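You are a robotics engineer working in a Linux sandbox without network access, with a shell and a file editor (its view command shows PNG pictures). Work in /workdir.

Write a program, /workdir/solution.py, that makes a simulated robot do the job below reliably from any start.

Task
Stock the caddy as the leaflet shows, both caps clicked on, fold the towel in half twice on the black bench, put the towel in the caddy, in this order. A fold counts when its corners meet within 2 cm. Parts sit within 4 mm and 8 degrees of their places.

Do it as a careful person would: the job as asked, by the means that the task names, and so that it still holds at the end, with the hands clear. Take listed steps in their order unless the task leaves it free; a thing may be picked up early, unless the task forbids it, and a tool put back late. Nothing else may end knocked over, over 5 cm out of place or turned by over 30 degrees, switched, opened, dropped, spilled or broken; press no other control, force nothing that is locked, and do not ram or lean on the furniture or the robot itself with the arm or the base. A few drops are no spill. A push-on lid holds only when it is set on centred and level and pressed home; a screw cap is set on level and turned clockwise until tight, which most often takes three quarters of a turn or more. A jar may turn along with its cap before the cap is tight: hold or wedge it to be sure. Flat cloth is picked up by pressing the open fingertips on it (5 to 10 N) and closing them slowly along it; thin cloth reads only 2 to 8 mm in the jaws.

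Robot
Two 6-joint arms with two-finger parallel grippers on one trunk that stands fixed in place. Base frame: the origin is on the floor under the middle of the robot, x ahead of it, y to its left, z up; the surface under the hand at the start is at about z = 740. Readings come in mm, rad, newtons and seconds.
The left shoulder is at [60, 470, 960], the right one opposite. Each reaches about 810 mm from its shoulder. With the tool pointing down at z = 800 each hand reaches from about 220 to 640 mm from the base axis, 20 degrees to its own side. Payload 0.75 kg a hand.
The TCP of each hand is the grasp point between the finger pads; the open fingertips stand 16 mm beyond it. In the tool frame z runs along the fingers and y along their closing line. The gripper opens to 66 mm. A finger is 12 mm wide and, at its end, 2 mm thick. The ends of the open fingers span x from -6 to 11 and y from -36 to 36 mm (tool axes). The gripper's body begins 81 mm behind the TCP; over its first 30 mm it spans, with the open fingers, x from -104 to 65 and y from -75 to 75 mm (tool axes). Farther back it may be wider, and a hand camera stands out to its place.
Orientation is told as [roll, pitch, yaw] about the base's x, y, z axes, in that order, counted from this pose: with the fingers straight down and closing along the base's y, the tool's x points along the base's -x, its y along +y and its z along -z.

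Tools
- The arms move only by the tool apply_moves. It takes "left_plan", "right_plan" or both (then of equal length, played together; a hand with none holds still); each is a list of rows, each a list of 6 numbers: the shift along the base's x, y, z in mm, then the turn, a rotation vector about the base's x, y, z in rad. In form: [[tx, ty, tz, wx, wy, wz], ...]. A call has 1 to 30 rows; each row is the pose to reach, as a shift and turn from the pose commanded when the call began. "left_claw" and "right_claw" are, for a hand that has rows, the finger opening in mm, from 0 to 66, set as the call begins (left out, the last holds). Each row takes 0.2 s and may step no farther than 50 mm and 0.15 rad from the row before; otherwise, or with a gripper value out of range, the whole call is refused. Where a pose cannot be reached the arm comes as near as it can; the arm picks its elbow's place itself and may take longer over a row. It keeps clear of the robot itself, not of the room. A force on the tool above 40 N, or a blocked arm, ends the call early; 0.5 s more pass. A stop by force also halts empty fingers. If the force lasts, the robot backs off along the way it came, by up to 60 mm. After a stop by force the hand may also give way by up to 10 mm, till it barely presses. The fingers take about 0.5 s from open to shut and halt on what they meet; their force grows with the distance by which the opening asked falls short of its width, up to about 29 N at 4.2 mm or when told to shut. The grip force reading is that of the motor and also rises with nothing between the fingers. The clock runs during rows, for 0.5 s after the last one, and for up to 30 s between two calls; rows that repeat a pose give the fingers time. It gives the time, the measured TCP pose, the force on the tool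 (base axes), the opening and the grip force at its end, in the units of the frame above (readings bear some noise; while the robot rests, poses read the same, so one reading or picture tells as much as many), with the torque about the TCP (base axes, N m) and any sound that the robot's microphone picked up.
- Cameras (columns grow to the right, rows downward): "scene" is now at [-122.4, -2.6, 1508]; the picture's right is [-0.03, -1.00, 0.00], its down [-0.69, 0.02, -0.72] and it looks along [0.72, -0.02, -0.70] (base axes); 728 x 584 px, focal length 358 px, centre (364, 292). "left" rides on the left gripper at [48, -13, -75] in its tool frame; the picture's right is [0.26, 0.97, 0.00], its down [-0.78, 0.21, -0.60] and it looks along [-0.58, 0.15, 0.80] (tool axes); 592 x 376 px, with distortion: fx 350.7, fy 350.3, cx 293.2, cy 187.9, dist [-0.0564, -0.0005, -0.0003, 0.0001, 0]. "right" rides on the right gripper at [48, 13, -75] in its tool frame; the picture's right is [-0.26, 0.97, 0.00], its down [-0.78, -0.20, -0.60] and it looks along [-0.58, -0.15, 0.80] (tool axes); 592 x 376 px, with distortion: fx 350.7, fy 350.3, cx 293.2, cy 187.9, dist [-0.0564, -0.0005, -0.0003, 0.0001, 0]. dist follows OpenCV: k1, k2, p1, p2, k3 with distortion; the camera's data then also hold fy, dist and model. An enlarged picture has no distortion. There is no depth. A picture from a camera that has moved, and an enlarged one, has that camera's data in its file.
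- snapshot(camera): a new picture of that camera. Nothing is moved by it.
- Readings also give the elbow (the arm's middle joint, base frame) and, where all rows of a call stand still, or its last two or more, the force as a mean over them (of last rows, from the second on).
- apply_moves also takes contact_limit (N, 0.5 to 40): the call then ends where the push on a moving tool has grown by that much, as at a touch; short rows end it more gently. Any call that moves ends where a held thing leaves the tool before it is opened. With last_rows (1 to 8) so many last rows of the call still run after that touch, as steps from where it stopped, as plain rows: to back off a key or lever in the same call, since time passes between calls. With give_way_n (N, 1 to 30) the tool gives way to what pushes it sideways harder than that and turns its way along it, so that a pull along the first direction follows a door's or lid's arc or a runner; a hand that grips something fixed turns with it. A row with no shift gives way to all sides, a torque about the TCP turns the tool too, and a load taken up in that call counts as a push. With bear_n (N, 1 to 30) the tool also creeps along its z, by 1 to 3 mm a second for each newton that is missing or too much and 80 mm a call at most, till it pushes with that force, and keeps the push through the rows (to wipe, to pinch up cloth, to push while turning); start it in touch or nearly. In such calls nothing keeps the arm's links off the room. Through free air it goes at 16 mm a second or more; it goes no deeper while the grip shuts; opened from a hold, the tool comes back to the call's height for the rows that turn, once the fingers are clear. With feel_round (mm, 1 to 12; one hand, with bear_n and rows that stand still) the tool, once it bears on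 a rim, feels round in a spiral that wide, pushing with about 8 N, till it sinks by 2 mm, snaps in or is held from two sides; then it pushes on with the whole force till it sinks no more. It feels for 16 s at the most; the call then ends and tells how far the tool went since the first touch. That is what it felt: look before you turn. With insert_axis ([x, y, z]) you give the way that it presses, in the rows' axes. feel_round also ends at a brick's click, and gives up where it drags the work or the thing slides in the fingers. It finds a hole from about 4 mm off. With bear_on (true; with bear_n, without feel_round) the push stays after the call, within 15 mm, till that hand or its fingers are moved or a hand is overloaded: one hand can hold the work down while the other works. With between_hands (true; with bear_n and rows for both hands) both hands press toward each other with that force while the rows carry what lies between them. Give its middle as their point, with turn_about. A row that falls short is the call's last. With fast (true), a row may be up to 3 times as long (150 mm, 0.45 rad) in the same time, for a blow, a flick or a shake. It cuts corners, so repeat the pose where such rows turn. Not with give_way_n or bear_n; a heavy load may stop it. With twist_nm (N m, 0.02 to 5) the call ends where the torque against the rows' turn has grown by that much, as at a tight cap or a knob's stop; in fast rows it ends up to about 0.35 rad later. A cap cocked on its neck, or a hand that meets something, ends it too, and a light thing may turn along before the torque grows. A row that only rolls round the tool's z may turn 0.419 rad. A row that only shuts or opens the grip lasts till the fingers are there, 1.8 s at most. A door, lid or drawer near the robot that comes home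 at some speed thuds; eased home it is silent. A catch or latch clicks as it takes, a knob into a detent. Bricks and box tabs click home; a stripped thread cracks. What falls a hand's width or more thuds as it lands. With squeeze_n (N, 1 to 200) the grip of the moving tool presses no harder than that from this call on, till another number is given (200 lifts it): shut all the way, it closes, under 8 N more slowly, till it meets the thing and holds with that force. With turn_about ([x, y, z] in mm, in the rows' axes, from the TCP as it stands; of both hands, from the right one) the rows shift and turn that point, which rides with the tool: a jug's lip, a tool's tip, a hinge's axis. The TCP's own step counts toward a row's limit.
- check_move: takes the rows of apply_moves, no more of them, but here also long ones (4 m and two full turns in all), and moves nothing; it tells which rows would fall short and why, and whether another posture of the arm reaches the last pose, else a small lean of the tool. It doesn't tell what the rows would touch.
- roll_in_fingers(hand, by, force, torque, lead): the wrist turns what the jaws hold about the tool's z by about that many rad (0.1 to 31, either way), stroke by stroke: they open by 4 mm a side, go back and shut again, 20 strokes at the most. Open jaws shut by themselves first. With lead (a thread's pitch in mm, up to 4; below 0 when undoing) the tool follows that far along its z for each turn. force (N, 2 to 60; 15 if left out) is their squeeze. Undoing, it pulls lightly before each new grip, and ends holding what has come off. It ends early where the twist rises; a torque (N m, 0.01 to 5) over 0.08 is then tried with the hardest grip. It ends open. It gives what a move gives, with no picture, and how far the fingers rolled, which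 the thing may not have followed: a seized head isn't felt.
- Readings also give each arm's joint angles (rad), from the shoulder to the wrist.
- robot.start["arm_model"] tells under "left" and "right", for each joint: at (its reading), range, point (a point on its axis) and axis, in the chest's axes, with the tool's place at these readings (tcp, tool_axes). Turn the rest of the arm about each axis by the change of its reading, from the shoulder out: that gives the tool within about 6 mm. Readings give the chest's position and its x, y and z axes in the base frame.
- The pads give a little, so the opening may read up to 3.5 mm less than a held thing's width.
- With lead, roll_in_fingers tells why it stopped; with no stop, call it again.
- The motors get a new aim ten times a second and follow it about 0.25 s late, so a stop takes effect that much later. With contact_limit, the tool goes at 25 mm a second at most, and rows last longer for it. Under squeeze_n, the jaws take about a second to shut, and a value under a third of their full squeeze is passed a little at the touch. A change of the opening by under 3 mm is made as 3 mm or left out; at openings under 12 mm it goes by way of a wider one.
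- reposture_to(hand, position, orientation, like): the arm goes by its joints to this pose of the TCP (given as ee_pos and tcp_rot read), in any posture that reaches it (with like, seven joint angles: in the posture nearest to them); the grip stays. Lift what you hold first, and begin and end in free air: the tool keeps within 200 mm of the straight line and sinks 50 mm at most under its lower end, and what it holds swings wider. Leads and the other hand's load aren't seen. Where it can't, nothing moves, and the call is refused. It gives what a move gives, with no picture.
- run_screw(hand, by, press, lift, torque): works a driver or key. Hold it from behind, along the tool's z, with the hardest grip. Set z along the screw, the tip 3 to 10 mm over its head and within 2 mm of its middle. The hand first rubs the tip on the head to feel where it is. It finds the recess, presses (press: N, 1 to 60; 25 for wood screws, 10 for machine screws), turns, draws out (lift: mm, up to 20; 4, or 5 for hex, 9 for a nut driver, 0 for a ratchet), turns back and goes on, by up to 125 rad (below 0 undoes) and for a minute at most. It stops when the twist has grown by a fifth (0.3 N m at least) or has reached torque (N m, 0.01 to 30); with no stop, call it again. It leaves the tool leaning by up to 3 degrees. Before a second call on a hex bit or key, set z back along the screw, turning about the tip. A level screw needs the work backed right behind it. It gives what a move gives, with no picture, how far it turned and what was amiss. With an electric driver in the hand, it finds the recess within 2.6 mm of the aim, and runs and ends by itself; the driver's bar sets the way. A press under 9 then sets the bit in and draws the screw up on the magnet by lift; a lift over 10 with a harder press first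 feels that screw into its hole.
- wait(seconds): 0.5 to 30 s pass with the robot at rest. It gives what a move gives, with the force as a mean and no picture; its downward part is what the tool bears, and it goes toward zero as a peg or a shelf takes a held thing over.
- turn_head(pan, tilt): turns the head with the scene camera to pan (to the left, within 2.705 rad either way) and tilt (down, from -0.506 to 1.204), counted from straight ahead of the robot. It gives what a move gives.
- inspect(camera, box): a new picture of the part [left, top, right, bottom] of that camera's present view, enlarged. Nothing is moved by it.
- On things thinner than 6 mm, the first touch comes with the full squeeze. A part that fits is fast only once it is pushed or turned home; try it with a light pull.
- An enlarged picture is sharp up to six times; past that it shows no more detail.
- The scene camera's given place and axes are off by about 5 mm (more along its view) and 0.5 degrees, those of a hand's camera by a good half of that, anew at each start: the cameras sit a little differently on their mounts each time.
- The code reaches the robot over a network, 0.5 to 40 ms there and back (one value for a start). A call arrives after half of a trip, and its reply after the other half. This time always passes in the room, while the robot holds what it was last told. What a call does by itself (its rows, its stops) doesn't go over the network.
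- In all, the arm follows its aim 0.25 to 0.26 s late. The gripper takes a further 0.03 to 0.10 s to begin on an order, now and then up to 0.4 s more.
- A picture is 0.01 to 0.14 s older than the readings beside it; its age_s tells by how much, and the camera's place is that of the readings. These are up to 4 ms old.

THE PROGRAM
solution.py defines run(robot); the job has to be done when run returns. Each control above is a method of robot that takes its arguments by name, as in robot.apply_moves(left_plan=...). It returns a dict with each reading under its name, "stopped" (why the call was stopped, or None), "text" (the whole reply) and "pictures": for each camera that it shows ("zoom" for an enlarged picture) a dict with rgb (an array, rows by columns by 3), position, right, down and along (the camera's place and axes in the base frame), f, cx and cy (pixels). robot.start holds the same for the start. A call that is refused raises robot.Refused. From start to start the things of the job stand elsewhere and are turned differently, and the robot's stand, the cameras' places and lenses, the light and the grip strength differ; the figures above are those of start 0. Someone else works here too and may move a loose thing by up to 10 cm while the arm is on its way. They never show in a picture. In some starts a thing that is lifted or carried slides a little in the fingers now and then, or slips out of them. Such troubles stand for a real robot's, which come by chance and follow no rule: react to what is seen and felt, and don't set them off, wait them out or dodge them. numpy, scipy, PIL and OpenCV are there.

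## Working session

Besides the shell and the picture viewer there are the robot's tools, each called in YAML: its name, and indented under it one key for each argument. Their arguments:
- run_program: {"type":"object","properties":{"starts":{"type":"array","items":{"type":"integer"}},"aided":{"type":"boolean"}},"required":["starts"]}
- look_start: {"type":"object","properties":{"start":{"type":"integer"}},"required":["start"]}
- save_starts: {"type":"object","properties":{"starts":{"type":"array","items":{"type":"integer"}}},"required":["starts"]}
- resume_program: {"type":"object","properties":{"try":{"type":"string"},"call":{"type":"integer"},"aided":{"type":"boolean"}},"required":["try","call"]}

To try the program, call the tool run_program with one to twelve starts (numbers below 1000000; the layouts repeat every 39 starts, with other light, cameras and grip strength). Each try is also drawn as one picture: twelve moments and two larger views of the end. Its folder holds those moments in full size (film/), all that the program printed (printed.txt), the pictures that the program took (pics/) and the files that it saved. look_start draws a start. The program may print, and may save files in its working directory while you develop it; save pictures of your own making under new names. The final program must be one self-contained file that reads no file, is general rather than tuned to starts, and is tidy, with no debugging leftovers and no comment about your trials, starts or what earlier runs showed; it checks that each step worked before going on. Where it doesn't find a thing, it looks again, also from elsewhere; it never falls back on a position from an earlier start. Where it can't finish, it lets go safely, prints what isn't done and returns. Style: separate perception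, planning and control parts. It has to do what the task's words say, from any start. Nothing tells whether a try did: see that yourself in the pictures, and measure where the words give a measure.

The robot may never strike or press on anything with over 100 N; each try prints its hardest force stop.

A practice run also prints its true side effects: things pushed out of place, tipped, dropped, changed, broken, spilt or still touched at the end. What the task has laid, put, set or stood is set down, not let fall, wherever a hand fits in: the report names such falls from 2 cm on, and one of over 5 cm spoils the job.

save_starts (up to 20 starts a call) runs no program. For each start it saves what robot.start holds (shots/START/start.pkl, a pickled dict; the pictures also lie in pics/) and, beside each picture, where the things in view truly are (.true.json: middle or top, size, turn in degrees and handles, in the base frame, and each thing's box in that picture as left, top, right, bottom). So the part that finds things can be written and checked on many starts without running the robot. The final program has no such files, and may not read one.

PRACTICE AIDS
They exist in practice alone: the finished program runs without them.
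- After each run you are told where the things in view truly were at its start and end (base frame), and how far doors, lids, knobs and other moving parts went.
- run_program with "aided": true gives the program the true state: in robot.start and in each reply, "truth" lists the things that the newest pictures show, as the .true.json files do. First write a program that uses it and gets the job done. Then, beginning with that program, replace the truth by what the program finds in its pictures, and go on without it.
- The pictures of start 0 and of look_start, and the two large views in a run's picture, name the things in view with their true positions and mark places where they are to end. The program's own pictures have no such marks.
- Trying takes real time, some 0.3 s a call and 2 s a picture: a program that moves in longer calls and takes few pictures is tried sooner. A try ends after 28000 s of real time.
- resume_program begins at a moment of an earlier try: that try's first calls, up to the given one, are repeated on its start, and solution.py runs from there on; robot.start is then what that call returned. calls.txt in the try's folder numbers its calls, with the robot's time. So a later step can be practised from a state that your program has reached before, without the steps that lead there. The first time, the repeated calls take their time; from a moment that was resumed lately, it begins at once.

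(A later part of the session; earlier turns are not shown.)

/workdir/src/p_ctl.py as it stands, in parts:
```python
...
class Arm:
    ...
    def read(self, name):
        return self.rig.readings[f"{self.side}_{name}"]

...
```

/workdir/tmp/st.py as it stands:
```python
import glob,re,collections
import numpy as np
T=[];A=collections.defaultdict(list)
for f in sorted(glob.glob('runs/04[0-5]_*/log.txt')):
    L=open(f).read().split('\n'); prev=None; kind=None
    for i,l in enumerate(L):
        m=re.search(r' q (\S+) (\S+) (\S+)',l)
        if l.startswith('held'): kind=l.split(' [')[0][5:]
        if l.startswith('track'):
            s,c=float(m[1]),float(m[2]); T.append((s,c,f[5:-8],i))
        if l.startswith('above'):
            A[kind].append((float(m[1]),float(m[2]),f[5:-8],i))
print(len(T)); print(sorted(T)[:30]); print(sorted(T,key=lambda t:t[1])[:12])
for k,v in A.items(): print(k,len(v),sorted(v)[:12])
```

```bash
cd /workdir && cat dev/st.py; python3 dev/st.py 073 075 077 | tail -42; cat src/x_k.py src/x_m.py
```

```text
import sys,re,glob,ast,numpy as np
rows=[]
for n in sys.argv[1:]:
    for r in sorted(glob.glob(f'/workdir/runs/{n}_*')):
        try: L=open(r+'/log.txt').read().split('\n')
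        except: continue
        d={'r':r.split('/')[-1].replace('start',''),'v':''}
        for i,l in enumerate(L):
            if l.startswith('VARIANT'): d['v']=L[i+1][4:]
            m=re.match(r'RES (2|W|3) (\d+) (.*)',l)
            if m: d[m[1]]=np.array(ast.literal_eval(m[3])); d['s'+m[1]]=int(m[2])
            m=re.match(r'RES F1 (\[.*?\]) (\[.*?\])',l)
            if m: d['F1']=np.r_[ast.literal_eval(m[1]),ast.literal_eval(m[2])]
            m=re.match(r'RES op ([\d. ]+)',l)
            if m: d.setdefault('op',[]).extend(float(x) for x in m[1].split())
        if '3' in d and 'W' in d: rows.append(d)
f=lambda a:' '.join(f'{int(x):3d}' for x in np.ravel(a))
print('run      var    | F1 L   R        | F2 top    2nd     3rd    | W-2                     | 3-W                     | spreads')
for d in rows: print(f"{d['r']:8s} {d['v'][:7]:7s}| {f(d['F1'])} | {f(d['2'])} | {f(d['W']-d['2'])} | {f(d['3']-d['W'])} | {d['s2']} {d['sW']} {d['s3']}", *d['op'][-2:])
for k,g in (('F1',lambda d:d['F1']),('2',lambda d:d['2']),('W-2',lambda d:d['W']-d['2']),('3-W',lambda d:d['3']-d['W']),('3',lambda d:d['3'])):
    A=np.array([np.ravel(g(d)) for d in rows]); print(k,'mean',A.mean(0).round(1),'sd',A.std(0).round(1))
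run      var    | F1 L   R        | F2 top    2nd     3rd    | W-2                     | 3-W                     | spreads
073_12          |   8 -16   1 -11 |  -2   0   1 -11   3  -7 |   4   4  -2   0   1   0 |  -2   3   4   0   1   4 | 11 15 18 6.2 8.9
073_18          |   6 -10   0  -9 | -13   0   1 -10 -10 -12 |   4   6  -2   2   0   4 |   0  -4  -1  -7   2  -4 | 17 16 18 6.2 9.0
073_21          |   9 -12  -1 -11 | -14   0  -1 -11  -7 -11 |   5   5  -2   0   0   1 |  -1   2   1   0   2   5 | 17 17 20 6.5 9.4
073_26          |   8 -15  -1 -14 |  -4  -8   1 -15   4 -19 |   2   3  -3   1  -3   1 |   1 -10   5   0   6   0 | 19 18 19 6.6 9.6
073_28          |  -4 -11  -1 -10 |  -6   6   0  -9 -11  -5 |   5   2  -1   0   1   3 |  -4  -5   1  -1  -1  -3 | 16 17 14 6.0 9.0
073_29          |  -1 -10   4  -9 |   1   3   4  -9  -3  -6 |   3   1  -2  -1   0   0 |  -1  -3   3  -2   2  -2 | 12 14 13 6.2 9.0
073_3           |   6 -13  -1  -9 |   1   2  -1  -8   4 -10 |   4   2  -2   0  -1   0 |  -1   3   4   5   6   6 | 12 14 12 7.0 10.1
073_32          |  10 -13   6 -11 | -11   0   6 -12  -6 -16 |   7   4  -1   0   0   2 |   2   1   4   0  11   6 | 21 18 20 6.4 10.8
073_35          |   4 -11   1  -9 |  -5   3   1  -9  -2 -10 |   5   4  -2   0   0   1 |  -5  -3   4   4   3   3 | 13 16 12 6.8 10.2
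073_36          |   8 -13  -3 -14 |  -8  -4  -3 -13  -2 -13 |   5   4  -2   0  -1   0 |  -1  -5   4   0   4   1 | 13 14 13 6.2 13.1
073_6           |   7 -11   2 -11 |  -9   2   2 -11  -4 -10 |   5   4  -2   0   0   2 |  -6  -3   1   1   0  -1 | 17 17 17 6.6 10.5
073_9           |   8 -12   0 -12 | -10   1   0 -12  -6 -10 |   5   5  -2   1   0   1 |  -3  -1   1   0   2   2 | 16 17 17 6.5 9.9
075_2000        |   1 -11   2 -11 |   1   1   1 -10   1  -8 |   3   1  -2  -1   0   0 |  -1   8   3   5   2   9 | 11 14 16 6.1 8.7
075_2004        |   3  -9  -4  -6 |  -5   7  -3  -6  -3  -3 |   6   3  -2   1   0   1 |  -1 -20   6  -8   5 -11 | 13 16 13 6.1 14.2
075_2005        |   8 -14   5 -14 | -17  -7   4 -14  -8 -16 |   5   6  -3   0  -2   2 |   1 -18   6  -1   6  -6 | 22 18 22 6.2 10.4
075_2006        |   6 -11   1 -10 |  -9   2   1 -10  -5  -9 |   6   5  -2   0   1   1 |  -6   0  -1   0  -2   2 | 16 17 18 6.2 9.8
075_2007        |   0 -11   1 -10 |   1   3   2 -10  -3 -11 |   4   2  -2   0   0   2 |   0  12   4   5   5  10 | 15 16 22 5.8 9.6
075_2008        |   8 -13   4 -12 |  -2  -2   5 -11   6 -12 |   5   4  -3  -1  -1   0 |   0   6   3   0   3   7 | 13 14 20 6.5 8.8
075_2009        |   8 -14   5 -13 |  -6   0   5 -13   2 -14 |   4   4  -3   0  -1   1 |  -1   3   2   4   2   9 | 17 17 17 6.0 9.8
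075_2010        |   8 -13  -1 -12 | -10  -3  -1 -12  -2 -12 |   5   4  -1   0   0   1 |  -1   5   0   1   1   6 | 13 13 17 6.1 9.1
077_1004        |   0 -11   1 -11 |  -1   0   2 -11  -3  -8 |   2   2  -2   1   0   2 |  -1  -3   1  -2   1  -2 | 11 12 12 6.9 9.2
077_2001        |  31 -15   4 -11 |  23   8   4 -12  -5 -34 | -41 -26 -13  22  -3  72 |  11 -114   9  -3  11 -28 | 50 57 142 6.5 8.2
077_2006        |   5 -12   0 -10 | -10  -3   0 -10  -6 -13 |   4   6  -2   0   0   3 |  -2   4   2  -1   1   4 | 14 14 20 6.2 9.2
077_2007        |   2  -9   1 -10 |   0   2   1 -10  -2  -9 |   2   3  -2   0   0   1 |  -3   6  -1   2   2   6 | 12 15 19 5.8 9.0
077_2014        |   3  -9   1 -10 |  -4   4   2  -9  -1  -8 |   5   2  -2   0   0   0 |  -3   3   1   1   1   4 | 14 15 17 6.6 10.4
077_2015        |  10 -16   6 -15 | -16  15   8 -14   3 -10 |   6   1  -3  -1  -2  -1 |  -1 -10   3   3   3   1 | 38 34 26 11.5 10.2
077_2016        |   6 -13   2 -14 |  -6   2   1 -14  -1 -11 |   5   4  -2   0   0   1 |   0  -7   1  -3   2  -4 | 17 20 17 6.1 9.2
077_2017        |   1 -12  -4 -10 |  -7   4  -3 -10  -9  -6 |   3   2  -2   1   0   3 |   0   2   4   1   3   1 | 15 15 16 6.0 9.5
077_2019        |   4 -21 -31 -23 |   3  -6 -32 -22   0 -15 |   2   0  -5   8  -2   0 |   6  15  14  -4  10  18 | 39 43 43 6.5 10.0
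077_2020        |   4 -10   5 -11 |  -1   2   5 -10   2 -10 |   3   3  -3  -1  -2   0 |  -4   8   1   5   1   9 | 13 16 20 6.1 9.1
077_29          |   7 -11   1 -11 |  -8   0   1 -11  -1 -10 |   7   5  -2   1   0   1 |  -3  -5   4  -2   2  -1 | 14 15 14 6.6 9.1
F1 mean [  5.9 -12.3   0.2 -11.4] sd [5.7 2.5 6.3 2.8]
2 mean [ -5.    1.1   0.5 -11.3  -2.4 -11.2] sd [7.3 4.4 6.5 2.7 4.2 5.3]
W-2 mean [ 2.9  2.4 -2.5  1.1 -0.5  3.4] sd [ 8.1  5.4  2.   4.1  1.  12.6]
3-W mean [-1.  -4.2  3.   0.1  3.1  1.6] sd [ 3.2 21.4  3.   3.2  3.1  7.7]
3 mean [ -3.   -0.7   0.9 -10.1   0.2  -6.2] sd [ 5.2 25.1  5.3  4.6  4.8  5.9]
CL=[0]
def clear2(rig):
    L=rig.left; k=0
    rig.call('snapshot',camera='scene')
    for t in sorted([t for t in TRUTH if 'size' in t and 'centre' in t and t['name'] in NAMES.values()],key=lambda t:-t['size'][2]):
        c=np.array(t['centre'])
        if 270<c[0]<570 and c[1]<435:
            r=tool_axes(0); g=at_height(c,740+max(22,t['size'][2]-15)); h=vec(345+60*CL[0],515-0*CL[0],g[2]+1); k+=1; CL[0]+=1
            rig.follow({L:[(g+90*UP,r),(g,r)]},left_claw=66,speed=240); rig.claw([L],0,2)
            rig.follow({L:[(g+75*UP,r),(h+75*UP,r),(h,r)]},speed=240); rig.claw([L],66,1); rig.move(L,h+80*UP,speed=240)
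    return k
def run(robot):
    dev_variant()
    END_PINCH.least=STACK_PINCH.least=1.5
    job=Job(robot); rig,st,fo=job.rig,job.stocker,job.folder
    for a in rig.arms.values(): rig.anchor(a)
    for _ in range(4):
        if not clear2(rig): break
    job.prepare(); t=fo.see()[0]; C=dev_corners(); d=at_height(C.mean(0)-np.mean([t.corner(a,b) for a in(1,-1) for b in(1,-1)],0),0)
    for a in rig.arms.values(): a.offset.learn(t.middle,t.middle+d)
    T=truth('caddy','top')
    if T: st.arm.offset.learn(st.caddy.origin,at_height(T[0]['top'],740))
    steps=[("the towel's first fold", fo.advance, lambda: fo.folds >= 1, 1),("the towel's second fold", fo.advance, lambda: fo.folds >= 2, 1),("the towel in the caddy", fo.advance, lambda: fo.stowed, 1)][:P.get('n',3)]
    while steps and job.keep_at(*steps[0][1:]):
        dev_step(steps[0][0], job); steps.pop(0)
def dev_stow(self, stack):
    arm, tray = self.stocker.arm, self.stocker.caddy_by_arm()
    outward, drawn = -stack.left, -tray.axes[:, 1]
    edge = stack.edge((stack.corner(1, -1) + stack.corner(-1, -1)) / 2 + STACK_ASIDE * stack.ahead, outward)
    self.take_edge(arm, arm.offset(edge), outward, 4, STACK_PINCH)
    position, axes = arm.pose()
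    def over(far, height, tilt):
        return (at_height(tray([STACK_ASIDE, 0, 0]) + far * drawn, BENCH + height), turn(np.radians(tilt) * np.cross(UP, drawn)) @ tool_axes(heading(tray.axes[:, 0])))
    def look(tag):
        c = arm.pose()[0] * [1, 1, 0] + [0, 80, BENCH]; self.eyes.around(c, 135, 100)
        H = dev_corners()
        if H is not None: dev_log('STEP', tag, self.rig.calls, ((H - H[1]) @ turn(np.pi * UP))[[0, 2, 3], :2].round().ravel().astype(int).tolist(), self.stocker.caddy.inverse()(H[1]).round(), H[0][2] - H[1][2], arm.opening)
    look('A')
    self.guide({arm: [(at_height(position + fingertip(axes) + 40 * outward, BENCH + 45), axes), over(*P['first'])]}, 110); look('first')
    for step in P['steps']:
        self.guide({arm: [over(*s) for s in step]}, 80); look(str(step[-1]).replace(' ', ''))
    self.release(40); look('free')
Folder.stow = dev_stow
```

```bash
cd /workdir && cat > dev/cap3.py <<'P'
import glob,re,ast,sys,numpy as np
V=lambda l,k=0: np.array(ast.literal_eval(re.findall(r'(\[[-\d., ]*\])',l)[k]))
np.set_printoptions(formatter={'float':lambda x:f'{x:4.1f}'})
for f in sorted(sum([glob.glob(f'/workdir/runs/{n}*/log.txt') for n in sys.argv[1:]],[])):
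    L=open(f).read().split('\n'); tm=None
    for i,l in enumerate(L):
        if l.startswith('line up miss'): m=V(l); tl=float(l.split()[-1]); p0=V([x for x in L[i-12:i] if x.startswith(' #')][-1]); q=[x for x in L[i-4:i] if x.startswith('above')][-1].split(' q ')[1].split(' d ')[0]; nab=sum(x.startswith('above') for x in L[i-3:i]); tm=V(L[i+1]) if L[i+1].startswith('true') else None; tt=L[i+1].split()[-1]
        if l.startswith('CAP stage 2'): p2=V(L[i-1]); e2=V(l)
        if l.startswith('CAP stage -5'): e5=V(l); fe=''
        if l.startswith('CAP felt'): fe=V(l)
        if l.startswith('CAP end') and tm is not None:
            thin=p0[2]>858
            print(f.split('/')[-2].replace('start','')[4:],'thin ' if thin else 'thick',round(p0[0]),'est-true',(m-tm)[:2],'tilt',round(tl),tt,'q',q,nab,'true at +2',(tm+p2-p0),'z5',e5[2],fe,l[8])
P
python3 dev/cap3.py 077; sed -n '/^class Seat/,/^LEAFLET/p;/^LEAFLET/,/]$/p' src/e_things.py
```

```text
1004 thin  674 est-true [-1.2  0.5] tilt 0 2 q 0.79 0.78 118 1 true at +2 [ 0.4 -0.8  8.0] z5 3.69  F
1004 thin  668 est-true [ 1.9 -6.9] tilt 0 3 q 0.5 0.37 52 2 true at +2 [-2.2  8.1  8.9] z5 6.14  F
1004 thin  667 est-true [ 1.6 -7.3] tilt 0 3 q 0.31 0.37 59 2 true at +2 [-3.2  6.0  8.8] z5 6.27 [ 4.9 -0.7  4.7] F
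1004 thin  675 est-true [-1.6  1.2] tilt 1 3 q 0.79 0.76 112 1 true at +2 [ 1.0 -1.4  7.4] z5 4.01  F
1004 thin  674 est-true [-0.7  0.3] tilt 0 3 q 0.57 0.41 92 2 true at +2 [-0.2  0.4  8.0] z5 -1.23  T
1004 thick 676 est-true [ 0.0  0.1] tilt 0 2 q 0.79 0.82 159 1 true at +2 [-0.8 -0.8  8.3] z5 3.02  F
1004 thick 676 est-true [ 0.7 -0.4] tilt 1 2 q 0.86 0.83 156 1 true at +2 [-1.5  2.1  8.4] z5 -0.54  T
2001 thin  620 est-true [ 1.0 -0.3] tilt 0 1 q 0.73 0.92 166 1 true at +2 [-0.9 -0.2  9.4] z5 -1.6  T
2001 thick 625 est-true [-1.6  0.6] tilt 1 2 q 0.72 0.84 180 1 true at +2 [-1.1  0.2  6.9] z5 2.45  T
2006 thin  626 est-true [-0.2  0.6] tilt 0 0 q 0.6 0.86 155 1 true at +2 [ 0.5 -2.5  8.8] z5 5.39  F
2006 thin  626 est-true [ 1.3  0.9] tilt 0 0 q 0.63 0.86 156 1 true at +2 [-0.5 -0.6 11.2] z5 -0.47  T
2006 thick 623 est-true [ 0.9  0.1] tilt 0 0 q 0.83 0.81 175 1 true at +2 [-1.6 -0.3  6.5] z5 -1.28  T
2007 thin  521 est-true [ 2.8  0.6] tilt 1 2 q 0.61 0.86 188 1 true at +2 [-3.2 -2.2  9.0] z5 5.36  F
2007 thin  522 est-true [ 1.6  0.4] tilt 1 5 q 0.56 0.85 206 1 true at +2 [-1.4 -0.3  8.7] z5 -0.24  T
2007 thick 523 est-true [-0.9  0.2] tilt 1 1 q 0.65 0.84 204 1 true at +2 [ 0.0 -0.1  6.6] z5 0.19  T
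2014 thin  573 est-true [ 0.9 -1.4] tilt 0 1 q 0.7 0.84 177 1 true at +2 [-1.2  0.2  9.0] z5 -1.27  T
2014 thick 575 est-true [ 0.6 -0.9] tilt 1 1 q 0.77 0.79 184 1 true at +2 [-0.9  0.6  8.2] z5 -0.8  T
2015 thin  576 est-true [-0.1 -1.0] tilt 2 3 q 0.87 0.87 171 1 true at +2 [ 0.4  3.0  8.0] z5 3.06  F
2015 thin  575 est-true [ 0.6 -0.4] tilt 1 3 q 0.83 0.88 162 1 true at +2 [-2.1  1.1  9.0] z5 -0.67  T
2015 thick 575 est-true [ 1.0 -1.0] tilt 1 2 q 0.71 0.9 219 1 true at +2 [-1.9  2.0  8.5] z5 0.05  T
2016 thin  622 est-true [ 0.3 -0.3] tilt 0 1 q 0.87 0.97 173 1 true at +2 [-0.9 -0.4  8.2] z5 -0.56  T
2016 thick 622 est-true [ 1.1 -0.2] tilt 0 1 q 0.82 1.0 238 1 true at +2 [-0.8 -1.0  7.2] z5 -0.96  T
2017 thin  622 est-true [ 1.8  2.4] tilt 1 1 q 0.57 0.91 209 1 true at +2 [-1.7 -2.6  8.6] z5 5.36  F
2017 thin  623 est-true [ 1.6  2.9] tilt 1 2 q 0.59 0.94 214 1 true at +2 [-1.7 -2.5  8.5] z5 5.63  F
2017 thin  623 est-true [ 1.4  2.8] tilt 0 2 q 0.66 0.95 217 1 true at +2 [-1.8 -2.8  7.7] z5 4.94 [ 0.4  2.8 -1.3] T
2017 thick 627 est-true [-1.2  2.0] tilt 1 1 q 0.5 0.76 211 2 true at +2 [ 0.1 -3.6  8.7] z5 2.21  F
2017 thick 627 est-true [-0.6  1.0] tilt 0 2 q 0.57 0.75 208 1 true at +2 [-0.2 -1.5  7.2] z5 2.59  F
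2017 thick 627 est-true [-1.2  1.1] tilt 0 2 q 0.52 0.75 202 2 true at +2 [ 1.1 -2.2 10.7] z5 5.14 [-1.6  1.9 -1.6] T
2019 thin  572 est-true [ 3.1  0.3] tilt 1 1 q 0.63 0.82 173 1 true at +2 [-3.4 -1.9  8.7] z5 5.2  F
2019 thin  572 est-true [ 2.7  0.3] tilt 0 1 q 0.64 0.81 174 1 true at +2 [-2.0 -0.5  9.2] z5 4.51  F
2019 thin  571 est-true [ 3.0  0.8] tilt 0 2 q 0.65 0.79 172 1 true at +2 [-4.3 -1.8  7.8] z5 5.52 [ 2.3  1.4 -2.3] T
2019 thick 573 est-true [ 1.8  0.4] tilt 0 1 q 0.72 0.72 170 1 true at +2 [-3.2  0.8  7.9] z5 0.26  T
2020 thin  620 est-true [ 1.7 -0.3] tilt 0 1 q 0.78 0.96 182 1 true at +2 [-1.3  0.8 10.5] z5 -1.69  T
2020 thick 621 est-true [ 1.2  0.4] tilt 0 0 q 0.7 0.9 207 1 true at +2 [-2.2 -2.4  7.3] z5 -0.46  T
29 thin  674 est-true [-1.8 -0.8] tilt 0 2 q 0.74 0.73 109 1 true at +2 [ 1.2  1.3  6.6] z5 4.1  F
29 thin  669 est-true [ 0.5 -6.2] tilt 1 4 q 0.32 0.41 76 2 true at +2 [-1.5  6.7  8.8] z5 5.68  F
29 thin  670 est-true [ 0.2 -6.3] tilt 0 3 q 0.32 0.41 72 2 true at +2 [-1.3  6.0  7.9] z5 5.47 [ 1.6  0.1  4.2] F
29 thin  668 est-true [ 0.4 -9.7] tilt 0 4 q 0.42 0.25 33 2 true at +2 [-0.9 11.0  9.8] z5 6.41 [ 2.8 -1.3  6.0] F
29 thin  668 est-true [ 1.3 -12.1] tilt 0 4 q 0.52 0.22 27 2 true at +2 [-1.7 11.7  8.9] z5 6.94 [-1.8 -3.7  6.8] F
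29 thin  673 est-true [-1.5 -1.1] tilt 0 2 q 0.79 0.73 112 1 true at +2 [ 1.1  2.3  7.4] z5 3.54  F
29 thin  670 est-true [ 0.7 -5.7] tilt 0 3 q 0.75 0.5 111 2 true at +2 [-1.7  7.2  8.0] z5 4.55  F
29 thin  670 est-true [ 1.0 -5.1] tilt 0 3 q 0.75 0.46 108 2 true at +2 [-1.2  5.6 10.5] z5 4.43 [ 2.1 -0.7  3.6] F
29 thin  671 est-true [ 0.9 -5.9] tilt 0 3 q 0.36 0.42 98 2 true at +2 [-1.4  6.1  9.2] z5 4.96 [-1.4 -2.4  5.0] F
29 thin  670 est-true [ 0.9 -5.5] tilt 0 3 q 0.72 0.42 109 2 true at +2 [-0.1  5.2 12.2] z5 4.86 [-0.8 -0.7  5.2] F
29 thin  673 est-true [-1.3 -0.9] tilt 0 3 q 0.8 0.75 114 1 true at +2 [ 1.1  0.7  8.3] z5 3.54  F
29 thin  671 est-true [ 0.9 -5.6] tilt 0 2 q 0.75 0.43 99 2 true at +2 [-1.1  6.3  9.0] z5 4.43  F
29 thin  672 est-true [ 0.5 -4.8] tilt 0 3 q 0.74 0.45 94 2 true at +2 [-1.6  5.8  8.4] z5 4.57 [ 0.4 -4.5 -3.3] F
29 thin  669 est-true [ 1.4 -9.4] tilt 1 4 q 0.31 0.3 64 2 true at +2 [-2.3  9.0  9.4] z5 6.17 [-1.9 -3.1  5.8] F
29 thin  669 est-true [ 1.8 -9.6] tilt 0 4 q 0.32 0.34 62 2 true at +2 [-2.3 10.4  8.4] z5 5.86 [-1.1 -3.0  5.4] F
29 thin  676 est-true [-2.2 -0.8] tilt 0 2 q 0.78 0.66 93 1 true at +2 [ 1.8  0.2  9.2] z5 3.39  F
29 thin  675 est-true [-1.6 -1.3] tilt 0 3 q 0.8 0.7 98 1 true at +2 [ 0.4  0.7  7.3] z5 -0.8  T
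29 thick 675 est-true [-1.7  1.1] tilt 0 2 q 0.66 0.86 168 1 true at +2 [ 2.3 -1.4  8.9] z5 6.37  F
29 thick 674 est-true [-2.7  1.7] tilt 0 2 q 0.6 0.86 162 1 true at +2 [ 1.8 -2.5  7.6] z5 5.12  F
29 thick 673 est-true [-2.5  1.7] tilt 0 2 q 0.67 0.83 148 1 true at +2 [ 1.6 -1.8  8.0] z5 6.18 [-2.5  0.0 -2.6] T
class Seat:
    """A part's place in the caddy; top is the height of the rim or stud that it goes over.

    The hand aims short of the place by so much, since its camera, looking ahead, underrates the way.
    """

    def __init__(self, name, kind, place, height, top, short=0.0):
        self.name, self.kind, self.foot, self.top = name, kind, at_height(place, height), top
        self.aim = self.foot - [short, 0, 0]


LEAFLET = [Seat("the brush in the well", BRUSH, WELL, 12, RIM),
LEAFLET = [Seat("the brush in the well", BRUSH, WELL, 12, RIM),
           Seat("the red tape on the thick peg", RED_TAPE, THICK_PEG, 30, 78),
           Seat("the blue tape on the thick peg", BLUE_TAPE, THICK_PEG, 49, 78),
           Seat("the bag roll on the thin peg", BAG_ROLL, THIN_PEG, 30, 99.5, 1.5),
           Seat("a cap on the thin peg", CAP, THIN_PEG, 91.5, 99.5, 2.3),
           Seat("a cap on the thick peg", CAP, THICK_PEG, 70, 78, 0.7)]
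```

```bash
cd /workdir && for s in 1004 29 2017 2019 2006; do echo "== $s"; grep -A9 "^CAP end False" runs/077_start$s/log.txt | grep "^held cap" | sed 's/.* d \[/[/; s/ q .*true/ /; s/, /,/g' | tr '\n' ';' | cut -c1-900; echo; done; grep -B3 -A22 -m1 "^CAP stage 14" runs/077_start29/log.txt | cut -c1-170; grep "^grasp right cap" runs/077_start{29,1004,2017,2019}/log.txt | cut -c1-120
```

```text
== 1004
[2.0,-0.08,-0.28] dax [-13.83,0.88,6.16]  [675.0,-451.0,852.0] 18;[0.44,-0.49,-0.02] dax [-0.29,0.52,0.15]  [671.0,-443.0,846.0] 3;[-0.41,0.04,-0.31] dax [-0.06,0.08,0.03]  [672.0,-443.0,850.0] 3;[-0.04,0.04,0.44] dax [-0.07,0.02,0.04]  [671.0,-443.0,845.0] 3;[3.78,-1.34,-7.31] dax [-6.94,-0.56,5.19]  [679.0,-443.0,857.0] 7;[-3.94,0.58,6.12] dax [1.11,3.22,-1.02]  [475.0,-167.0,874.0] 8;[0.85,0.13,-0.15] dax [-4.42,0.0,1.57]  [674.0,-450.0,853.0] 8;[-0.33,-0.1,-0.32] dax [-0.42,0.61,0.14]  [672.0,-447.0,848.0] 3;[-0.29,-0.01,-0.25] dax [0.27,0.08,-0.1]  [674.0,-380.0,832.0] 3;[0.18,0.36,0.4] dax [-0.09,0.2,0.03]  [672.0,-377.0,825.0] 3;

== 29
[1.32,-0.01,-0.08] dax [-6.67,0.74,2.83]  [672.0,-450.0,853.0] 10;[-0.1,0.04,-0.48] dax [-0.92,0.09,0.47]  [670.0,-444.0,847.0] 4;[0.03,0.16,0.17] dax [0.53,0.21,-0.29]  [672.0,-444.0,852.0] 2;[0.42,-0.39,0.17] dax [-0.49,-0.05,0.26]  [671.0,-443.0,847.0] 3;[0.2,-0.35,-0.73] dax [-4.63,2.24,2.69]  [675.0,-442.0,858.0] 6;[0.3,-0.28,-0.15] dax [-2.62,0.67,1.88]  [676.0,-442.0,857.0] 4;[-0.11,0.03,-0.03] dax [-0.97,0.15,0.77]  [671.0,-440.0,857.0] 3;[0.33,-0.52,-0.03] dax [-0.07,0.13,0.06]  [442.0,-166.0,876.0] 3;[0.68,-0.32,-0.21] dax [-2.96,0.63,1.08]  [671.0,-450.0,854.0] 6;[-0.06,0.26,0.02] dax [-0.28,-0.07,0.12]  [670.0,-445.0,846.0] 3;[0.13,0.16,0.01] dax [-0.12,-0.16,0.06]  [671.0,-445.0,852.0] 2;[0.0,0.05,0.06] dax [0.1,0.02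,-0.04]  [670.0,-445.0,847.0] 3;[-0.35,-0.69,-0.89] dax [-0.19,1.38,0.04]  [675.0,-446.0,857.0] 1;[0.21,0.1,0.18] dax [0.22,0.11,-0.09]  [671.0,-444.0,847.0] 3;[

== 2017
[0.57,-0.03,-0.08] dax [0.21,0.42,0.02]  [620.0,-453.0,852.0] 1;[-0.38,0.23,0.04] dax [0.26,0.28,0.01]  [623.0,-451.0,849.0] 1;[-0.02,-0.39,-0.17] dax [0.44,-0.16,-0.02]  [620.0,-452.0,852.0] 2;[0.05,0.11,-0.29] dax [-0.1,-0.21,-0.01]  [622.0,-449.0,849.0] 2;[0.74,0.21,-0.8] dax [-0.23,-0.75,-0.01]  [629.0,-379.0,826.0] 3;[0.02,0.03,0.05] dax [-0.75,-0.13,0.02]  [623.0,-379.0,832.0] 3;[0.39,-0.32,-0.17] dax [-0.08,0.03,0.0]  [624.0,-381.0,828.0] 2;

== 2019
[0.41,0.31,-0.3] dax [0.33,0.15,0.01]  [570.0,-449.0,853.0] 1;[-0.18,-0.14,-0.1] dax [0.4,-0.16,-0.0]  [569.0,-449.0,844.0] 1;[-0.22,-0.7,-0.07] dax [0.1,0.2,0.01]  [570.0,-450.0,850.0] 1;[0.15,0.21,0.44] dax [-0.04,0.14,0.01]  [572.0,-449.0,846.0] 2;

== 2006
[0.49,0.54,0.01] dax [-0.17,0.14,0.01]  [621.0,-449.0,850.0] 0;[-0.2,-0.33,-0.21] dax [0.08,0.1,-0.0]  [619.0,-448.0,846.0] 0;

line up miss [0.12, -0.3, 15.0] tilt 0.16
true miss [1.92, 0.46, 13.5] 2
 # 400 422.1 apply R [673.7, -453.4, 879.6] F [1.5, 0.3, -4.7] op 36.5  
CAP stage 14 [0.16, 0.92, 0.4]
 # 401 422.8 apply R [673.1, -453.9, 871.9] F [6.8, 0.6, 0.7] op 36.5  
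CAP stage 7 [-0.43, 0.45, -0.3]
 # 402 423.5 apply R [672.9, -453.8, 865.3] F [-13.1, 0.5, 0.6] op 36.5  
CAP stage 2 [-0.62, 0.57, -1.9]
 # 403 424.2 apply R [674.6, -454.0, 864.3] F [5.8, 1.4, 10.8] op 36.6  
CAP stage -5 [1.09, 0.4, 4.1]
CAP end False
 # 404 425.3 apply R [673.9, -454.4, 880.2] F [0.5, 0.2, -4.3] op 36.5  
held cap [10.0, 0.8, 22.3] d [1.32, -0.01, -0.08] dax [-6.67, 0.74, 2.83] q 0.94 0.88 50 true [672.0, -450.0, 853.0] 10
track [515.6, -372.6, 740.5] yaw -0.7 tilt 0.9 q 0.81 1.0 672 true [510.0, -373.0, 744.0] -91.0
 # 407 426.9 apply R [669.0, -452.2, 873.3] F [13.0, -0.3, -1.5] op 36.5  
 # 408 427.6 apply R [670.2, -452.4, 873.7] F [13.6, -1.3, -2.4] op 36.5  
 # 409 428.4 apply R [669.4, -451.1, 874.3] F [12.9, -0.1, -2.8] op 36.5  
settled 2 [0.6]
held cap [9.9, 0.8, 21.8] d [-0.1, 0.04, -0.48] dax [-0.92, 0.09, 0.47] q 1.0 0.77 49 true [670.0, -444.0, 847.0] 4
above [514.5, -381.4, 742.5] yaw -0.9 tilt 0.1 q 0.77 0.71 88 d [2.57, -7.1, -0.85] true [510.0, -373.0, 744.0] -91.0
above [513.7, -373.0, 743.4] yaw -0.7 tilt 0.0 q 0.32 0.41 76 d [1.78, 2.02, 0.05] true [510.0, -373.0, 744.0] -91.0
track [515.7, -372.7, 740.5] yaw -0.7 tilt 0.9 q 0.79 0.99 672 true [510.0, -373.0, 744.0] -91.0
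line up miss [-0.73, 0.19, 15.55] tilt 1.02
true miss [-1.19, 6.4, 15.5] 4
 # 412 429.6 apply R [668.7, -451.7, 880.3] F [12.9, -0.8, -2.0] op 36.5  
CAP stage 14 [-1.01, -0.48, -0.42]
runs/077_start29/log.txt:grasp right cap [439.0, -29.7, 746.0] yaw 0.86 lean 0.36 shift 0.0
runs/077_start29/log.txt:grasp right cap [441.5, -162.1, 746.0] yaw 0.68 lean 0.36 shift 0.0
runs/077_start29/log.txt:grasp right cap [445.9, -170.0, 746.0] yaw 0.66 lean 0.36 shift 0.0
runs/077_start29/log.txt:grasp right cap [444.8, -165.3, 746.0] yaw 0.67 lean 0.36 shift 0.0
runs/077_start29/log.txt:grasp right cap [440.1, -32.6, 746.0] yaw 0.86 lean 0.4 shift 0.0
runs/077_start1004/log.txt:grasp right cap [440.1, -31.5, 746.0] yaw 0.86 lean 0.32 shift 0.0
runs/077_start1004/log.txt:grasp right cap [470.6, -165.5, 746.0] yaw 0.64 lean 0.32 shift 0.0
runs/077_start1004/log.txt:grasp right cap [439.3, -30.6, 746.0] yaw 0.86 lean 0.36 shift 0.0
runs/077_start2017/log.txt:grasp right cap [378.0, 13.3, 746.0] yaw 0.98 lean 0.04 shift 0.0
runs/077_start2017/log.txt:grasp right cap [380.7, 8.1, 746.0] yaw 0.97 lean 0.04 shift 0.0
runs/077_start2019/log.txt:grasp right cap [327.2, -2.9, 746.0] yaw 1.09 lean 0.0 shift 0.0
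runs/077_start2019/log.txt:grasp right cap [329.4, -2.7, 746.0] yaw 1.08 lean 0.0 shift 0.0
```

```bash
cd /workdir && sed -n '/RES FAIL 98/,/RES FAIL 113/p' runs/077_start2018/log.txt | grep -v "^ #" | cut -c1-220; ls runs/077_start2018/p | grep png | tail -32 | head -14 | tr '\n' ' '; sed -n 1,135p src/e_things.py
```

```text
RES FAIL 98 a move was cut short (stopped in row 7 (left hand): the held thing lef
PICF 99
scene caddy [516.0, -374.8, 739.9] yaw -0.4 tilt 0.1 q 0.87 1.0 593 true [510.0, -375.0, 744.0] -90.0
survey red tape [411.0, 238.1, 740.0] 0.55 bag roll [718.3, 201.6, 740.0] 0.68 cap [459.6, 456.8, 740.0] 0.85 cap [327.7, 364.0, 740.0] 0.18 blue tape [505.0, 340.2, 740.0] 0.8
scene red tape [412.5, 238.7, 740.0] d [1.46, 0.59, 0.0] q 0.53 0.73 96 tilt 0.4 ERR [19.49, 1.68, -11.5] 27
scene, loose red tape [409.7, 237.6, 748.3] d [-1.31, -0.48, 8.32] q 0.74 0.92 96 tilt 17.1 ERR [16.72, 0.62, -3.18] 27
grasp left red tape [412.5, 238.7, 740.0] yaw -0.61 lean 0.28 shift 0.0
sight red tape [391.7, 235.1, 753.4] d [-4.79, 1.57, 10.72] q 0.58 0.59 79 tilt 2.7 ERR [-1.27, -1.9, 1.93] 27
RES FAIL 106 the red tape is not where it was
PICF 107
scene caddy [516.0, -374.8, 740.0] yaw -0.4 tilt 0.1 q 0.86 1.0 593 true [510.0, -375.0, 744.0] -90.0
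survey red tape [415.3, 240.0, 740.0] 0.58 bag roll [718.5, 201.6, 740.0] 0.64 cap [459.6, 457.0, 740.0] 0.85 cap [323.7, 394.3, 740.0] 0.22 blue tape [505.2, 339.9, 740.0] 0.81
scene red tape [412.5, 238.6, 740.0] d [-2.86, -1.35, 0.0] q 0.49 0.73 96 tilt 0.2 ERR [19.45, 1.63, -11.5] 27
scene, loose red tape [409.5, 237.5, 748.6] d [-5.83, -2.44, 8.58] q 0.77 0.92 96 tilt 17.1 ERR [16.49, 0.53, -2.92] 27
fallen red tape [404.1, 235.0, 766.5] axis [-0.93, -0.36, 0.01] q 0.51 0.54 96 true [393.0, 237.0, 761.0] 27
grasp left red tape [412.5, 238.6, 740.0] yaw -0.61 lean 0.28 shift 0.0
sight red tape [391.5, 235.4, 753.6] d [-4.97, 1.88, 10.87] q 0.56 0.59 77 tilt 2.1 ERR [-1.48, -1.65, 2.08] 27
sight red tape [395.6, 230.3, 746.1] d [-1.26, 0.81, 3.33] q 0.44 0.46 79 tilt 1.4 ERR [2.61, -6.67, -5.41] 27
RES FAIL 113 the red tape is not where it was
087_zoom.png 088_zoom.png 089_zoom.png 091_left.png 093_left.png 096_left.png 099_zoom.png 102_zoom.png 103_zoom.png 104_zoom.png 106_left.png 107_zoom.png 109_zoom.png 110_zoom.png BENCH = 740.0
TOWEL_LENGTH, TOWEL_WIDTH, TOWEL_THICKNESS = 402.0, 297.0, 6.0
STAND_SHADOW = 232.0


class Kind:
    """A kind of part: its shape and colour, its width in the jaws, the fingertips' height on it,
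    and the gap to leave under it when it is let go; slide is how far it can slide in the jaws."""

    def __init__(self, name, solid, tint, width, tips, gap):
        self.name, self.solid, self.tint = name, solid, tint
        self.width, self.tips, self.gap = width, tips, gap
        self.slide, self.tall = solid.height - tips, solid.height > 2 * solid.radius

    def likeness(self, view):
        if self.tint:
            return view.tint(*self.tint)
        return 2.2 * np.log(view.rgb.min(2) + 5)

    def mask(self, view):
        if self.tint:
            return view.tint(*self.tint) > 0.5
        return (view.saturation < 0.2) & (view.value > max(110.0, 1.5 * np.percentile(view.value, 30)))


TAPE = Solid([rounded(26.5, 0, 19, 0, 0)], core=17.8)
BRUSH = Kind("brush", Solid([rounded(15.9, 38.2, 56, 5, 5), rounded(22, 16.4, 30.4, 0.3, 4.8)]), (20, 40, 0.28), 31, 36, 4)
RED_TAPE = Kind("red tape", TAPE, (-20, 22, 0.3), 53, 6, 6)
BLUE_TAPE = Kind("blue tape", TAPE, (205, 250, 0.3), 53, 6, 6)
BAG_ROLL = Kind("bag roll", Solid([rounded(15.7, 0, 60, 0, 0)], core=7.9), (64, 152, 0.22), 31, 32, 4)
CAP = Kind("cap", Solid([rounded(19, 0, 16.2, 0, 3.6)]), None, 37, 5.5, 8)


class Sighting:
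    """A fitted pose, with how well the picture bears it out."""

    def __init__(self, kind, pose, contrast, agreeing, seen):
        self.kind, self.pose, self.contrast, self.seen = kind, pose, contrast, seen
        self.by_scene = True
        self.share = agreeing / max(seen, 1)
        self.quality = self.share * min(contrast, 1.0)
        self.sure = seen > 20 and (self.share > 0.6 and contrast > 0.45 or self.share > 0.72 and contrast > 0.15)

    @property
    def foot(self):
        return self.pose.origin

    @property
    def middle(self):
        return self.pose(self.kind.solid.middle)

    @property
    def fallen(self):
        return self.pose.tilt > 0.3

    @property
    def rest(self):
        """The axes with which the part rests."""
        return self.pose.axes if self.fallen else np.eye(3)

    def aligned(self, axis, pivot):
        """The foot that the part would have if it were turned about a pivot to point along an axis."""
        return self.pose.turned(turn_between(self.pose.axes[:, 2], axis), pivot).origin

    def reversed(self):
        """The same sighting, the part's top taken for its foot."""
        other = copy.copy(self)
        other.pose = self.pose @ Pose(self.kind.solid.height * UP, turn([np.pi, 0, 0]))
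        return other

    @property
    def on_bench(self):
        return self.foot[2] < BENCH + 3


def fit_part(view, kind, guess, spans, slack):
    """Look for a part around a guess; slack is for its tilt, its place and its height."""
    solid, likeness, (tilt, aside, height) = kind.solid, kind.likeness(view), slack

    def searched(pose, within):
        return search_pose(view, solid.edges(pose.inverse()(view.eye)), pose, within, 2.0, likeness)[0]

    def fitted(rough):
        widths = np.geomspace(max(5.0, 3.2 * view.scale(rough(solid.middle))), 3, 5).tolist() + [3]
        pose, agreeing, seen = fit_pose(view, solid.edges, rough, solid.middle, widths,
                                        [tilt] * 3 + [aside, aside, height], likeness)
        contrast = contrasts(view, solid.edges(pose.inverse()(view.eye)), pose, np.zeros((1, 3)), likeness, 1.5)[0]
        return Sighting(kind, pose, float(contrast), agreeing, seen)

    def merit(sighting):
        return sighting.sure, sighting.share + 0.15 * sighting.contrast

    best = max(fitted(guess), fitted(searched(guess, spans)), key=merit)
    if best.share < 0.85 and tilt > 0.03:
        middle = best.pose(solid.middle)
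        tilted = [Pose(middle - axes @ solid.middle, axes)
                  for axes in (turn(0.1 * along(angle)) @ guess.axes for angle in np.arange(6) * np.pi / 3)]
        others = [fitted(searched(pose, (8, 8, 6))) for pose in tilted]
        best = max([best] + [other for other in others if other.share > best.share + 0.08], key=merit)
    return best


def fit_fallen(view, kind, middle, rests):
    """Look for a part that has fallen over near a point; each rest is a tilt and its middle's height then."""
    solid, likeness, tried = kind.solid, kind.likeness(view), []
    for tilt, height in rests:
        centre = view.at_level(view.project(middle), height)
        for angle in np.radians(np.arange(0, 360, 8)):
            axes = turn(tilt * np.cross(UP, along(angle)))
            guess = Pose(centre - axes @ solid.middle, axes)
            tried.append(search_pose(view, solid.edges(guess.inverse()(view.eye)), guess, (20, 20, 0), 2.0, likeness))
    tried.sort(key=lambda found: -found[1])
    return max((fit_part(view, kind, pose, (2, 2, 0), (0.03, 6, 0.5)) for pose, _ in tried[:8]),
               key=lambda sighting: sighting.quality)


def hide_part(view, kind, pose):
    for hull in kind.solid.hulls(pose.inverse()(view.eye)):
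        pixels = np.int32(view.project(pose(hull)))
        cv2.fillPoly(view.hidden, [pixels], 1.0)
        cv2.polylines(view.hidden, [pixels], True, 1.0, 11)


def patches(view, kind):
    """Middles of the patches that have about this kind's colour and size."""
    size = 2 * kind.solid.radius * max(kind.solid.height, kind.solid.radius)
    mask = cv2.morphologyEx(np.uint8(kind.mask(view) & (view.hidden == 0)), cv2.MORPH_OPEN, np.ones((3, 3), np.uint8))
    _, _, stats, centres = cv2.connectedComponentsWithStats(mask)
    middles = view.at_level(centres[1:] + 0.5, BENCH + 0.6 * kind.solid.height)
    return [middle for middle, area in zip(middles, stats[1:, cv2.CC_STAT_AREA])
            if 0.12 * size < area / view.scale(middle) ** 2 < 4 * size]


def find_parts(view, kind, ground):
    """Standing parts of one kind, the best seen first; ground(point) is the height there, or None."""
```

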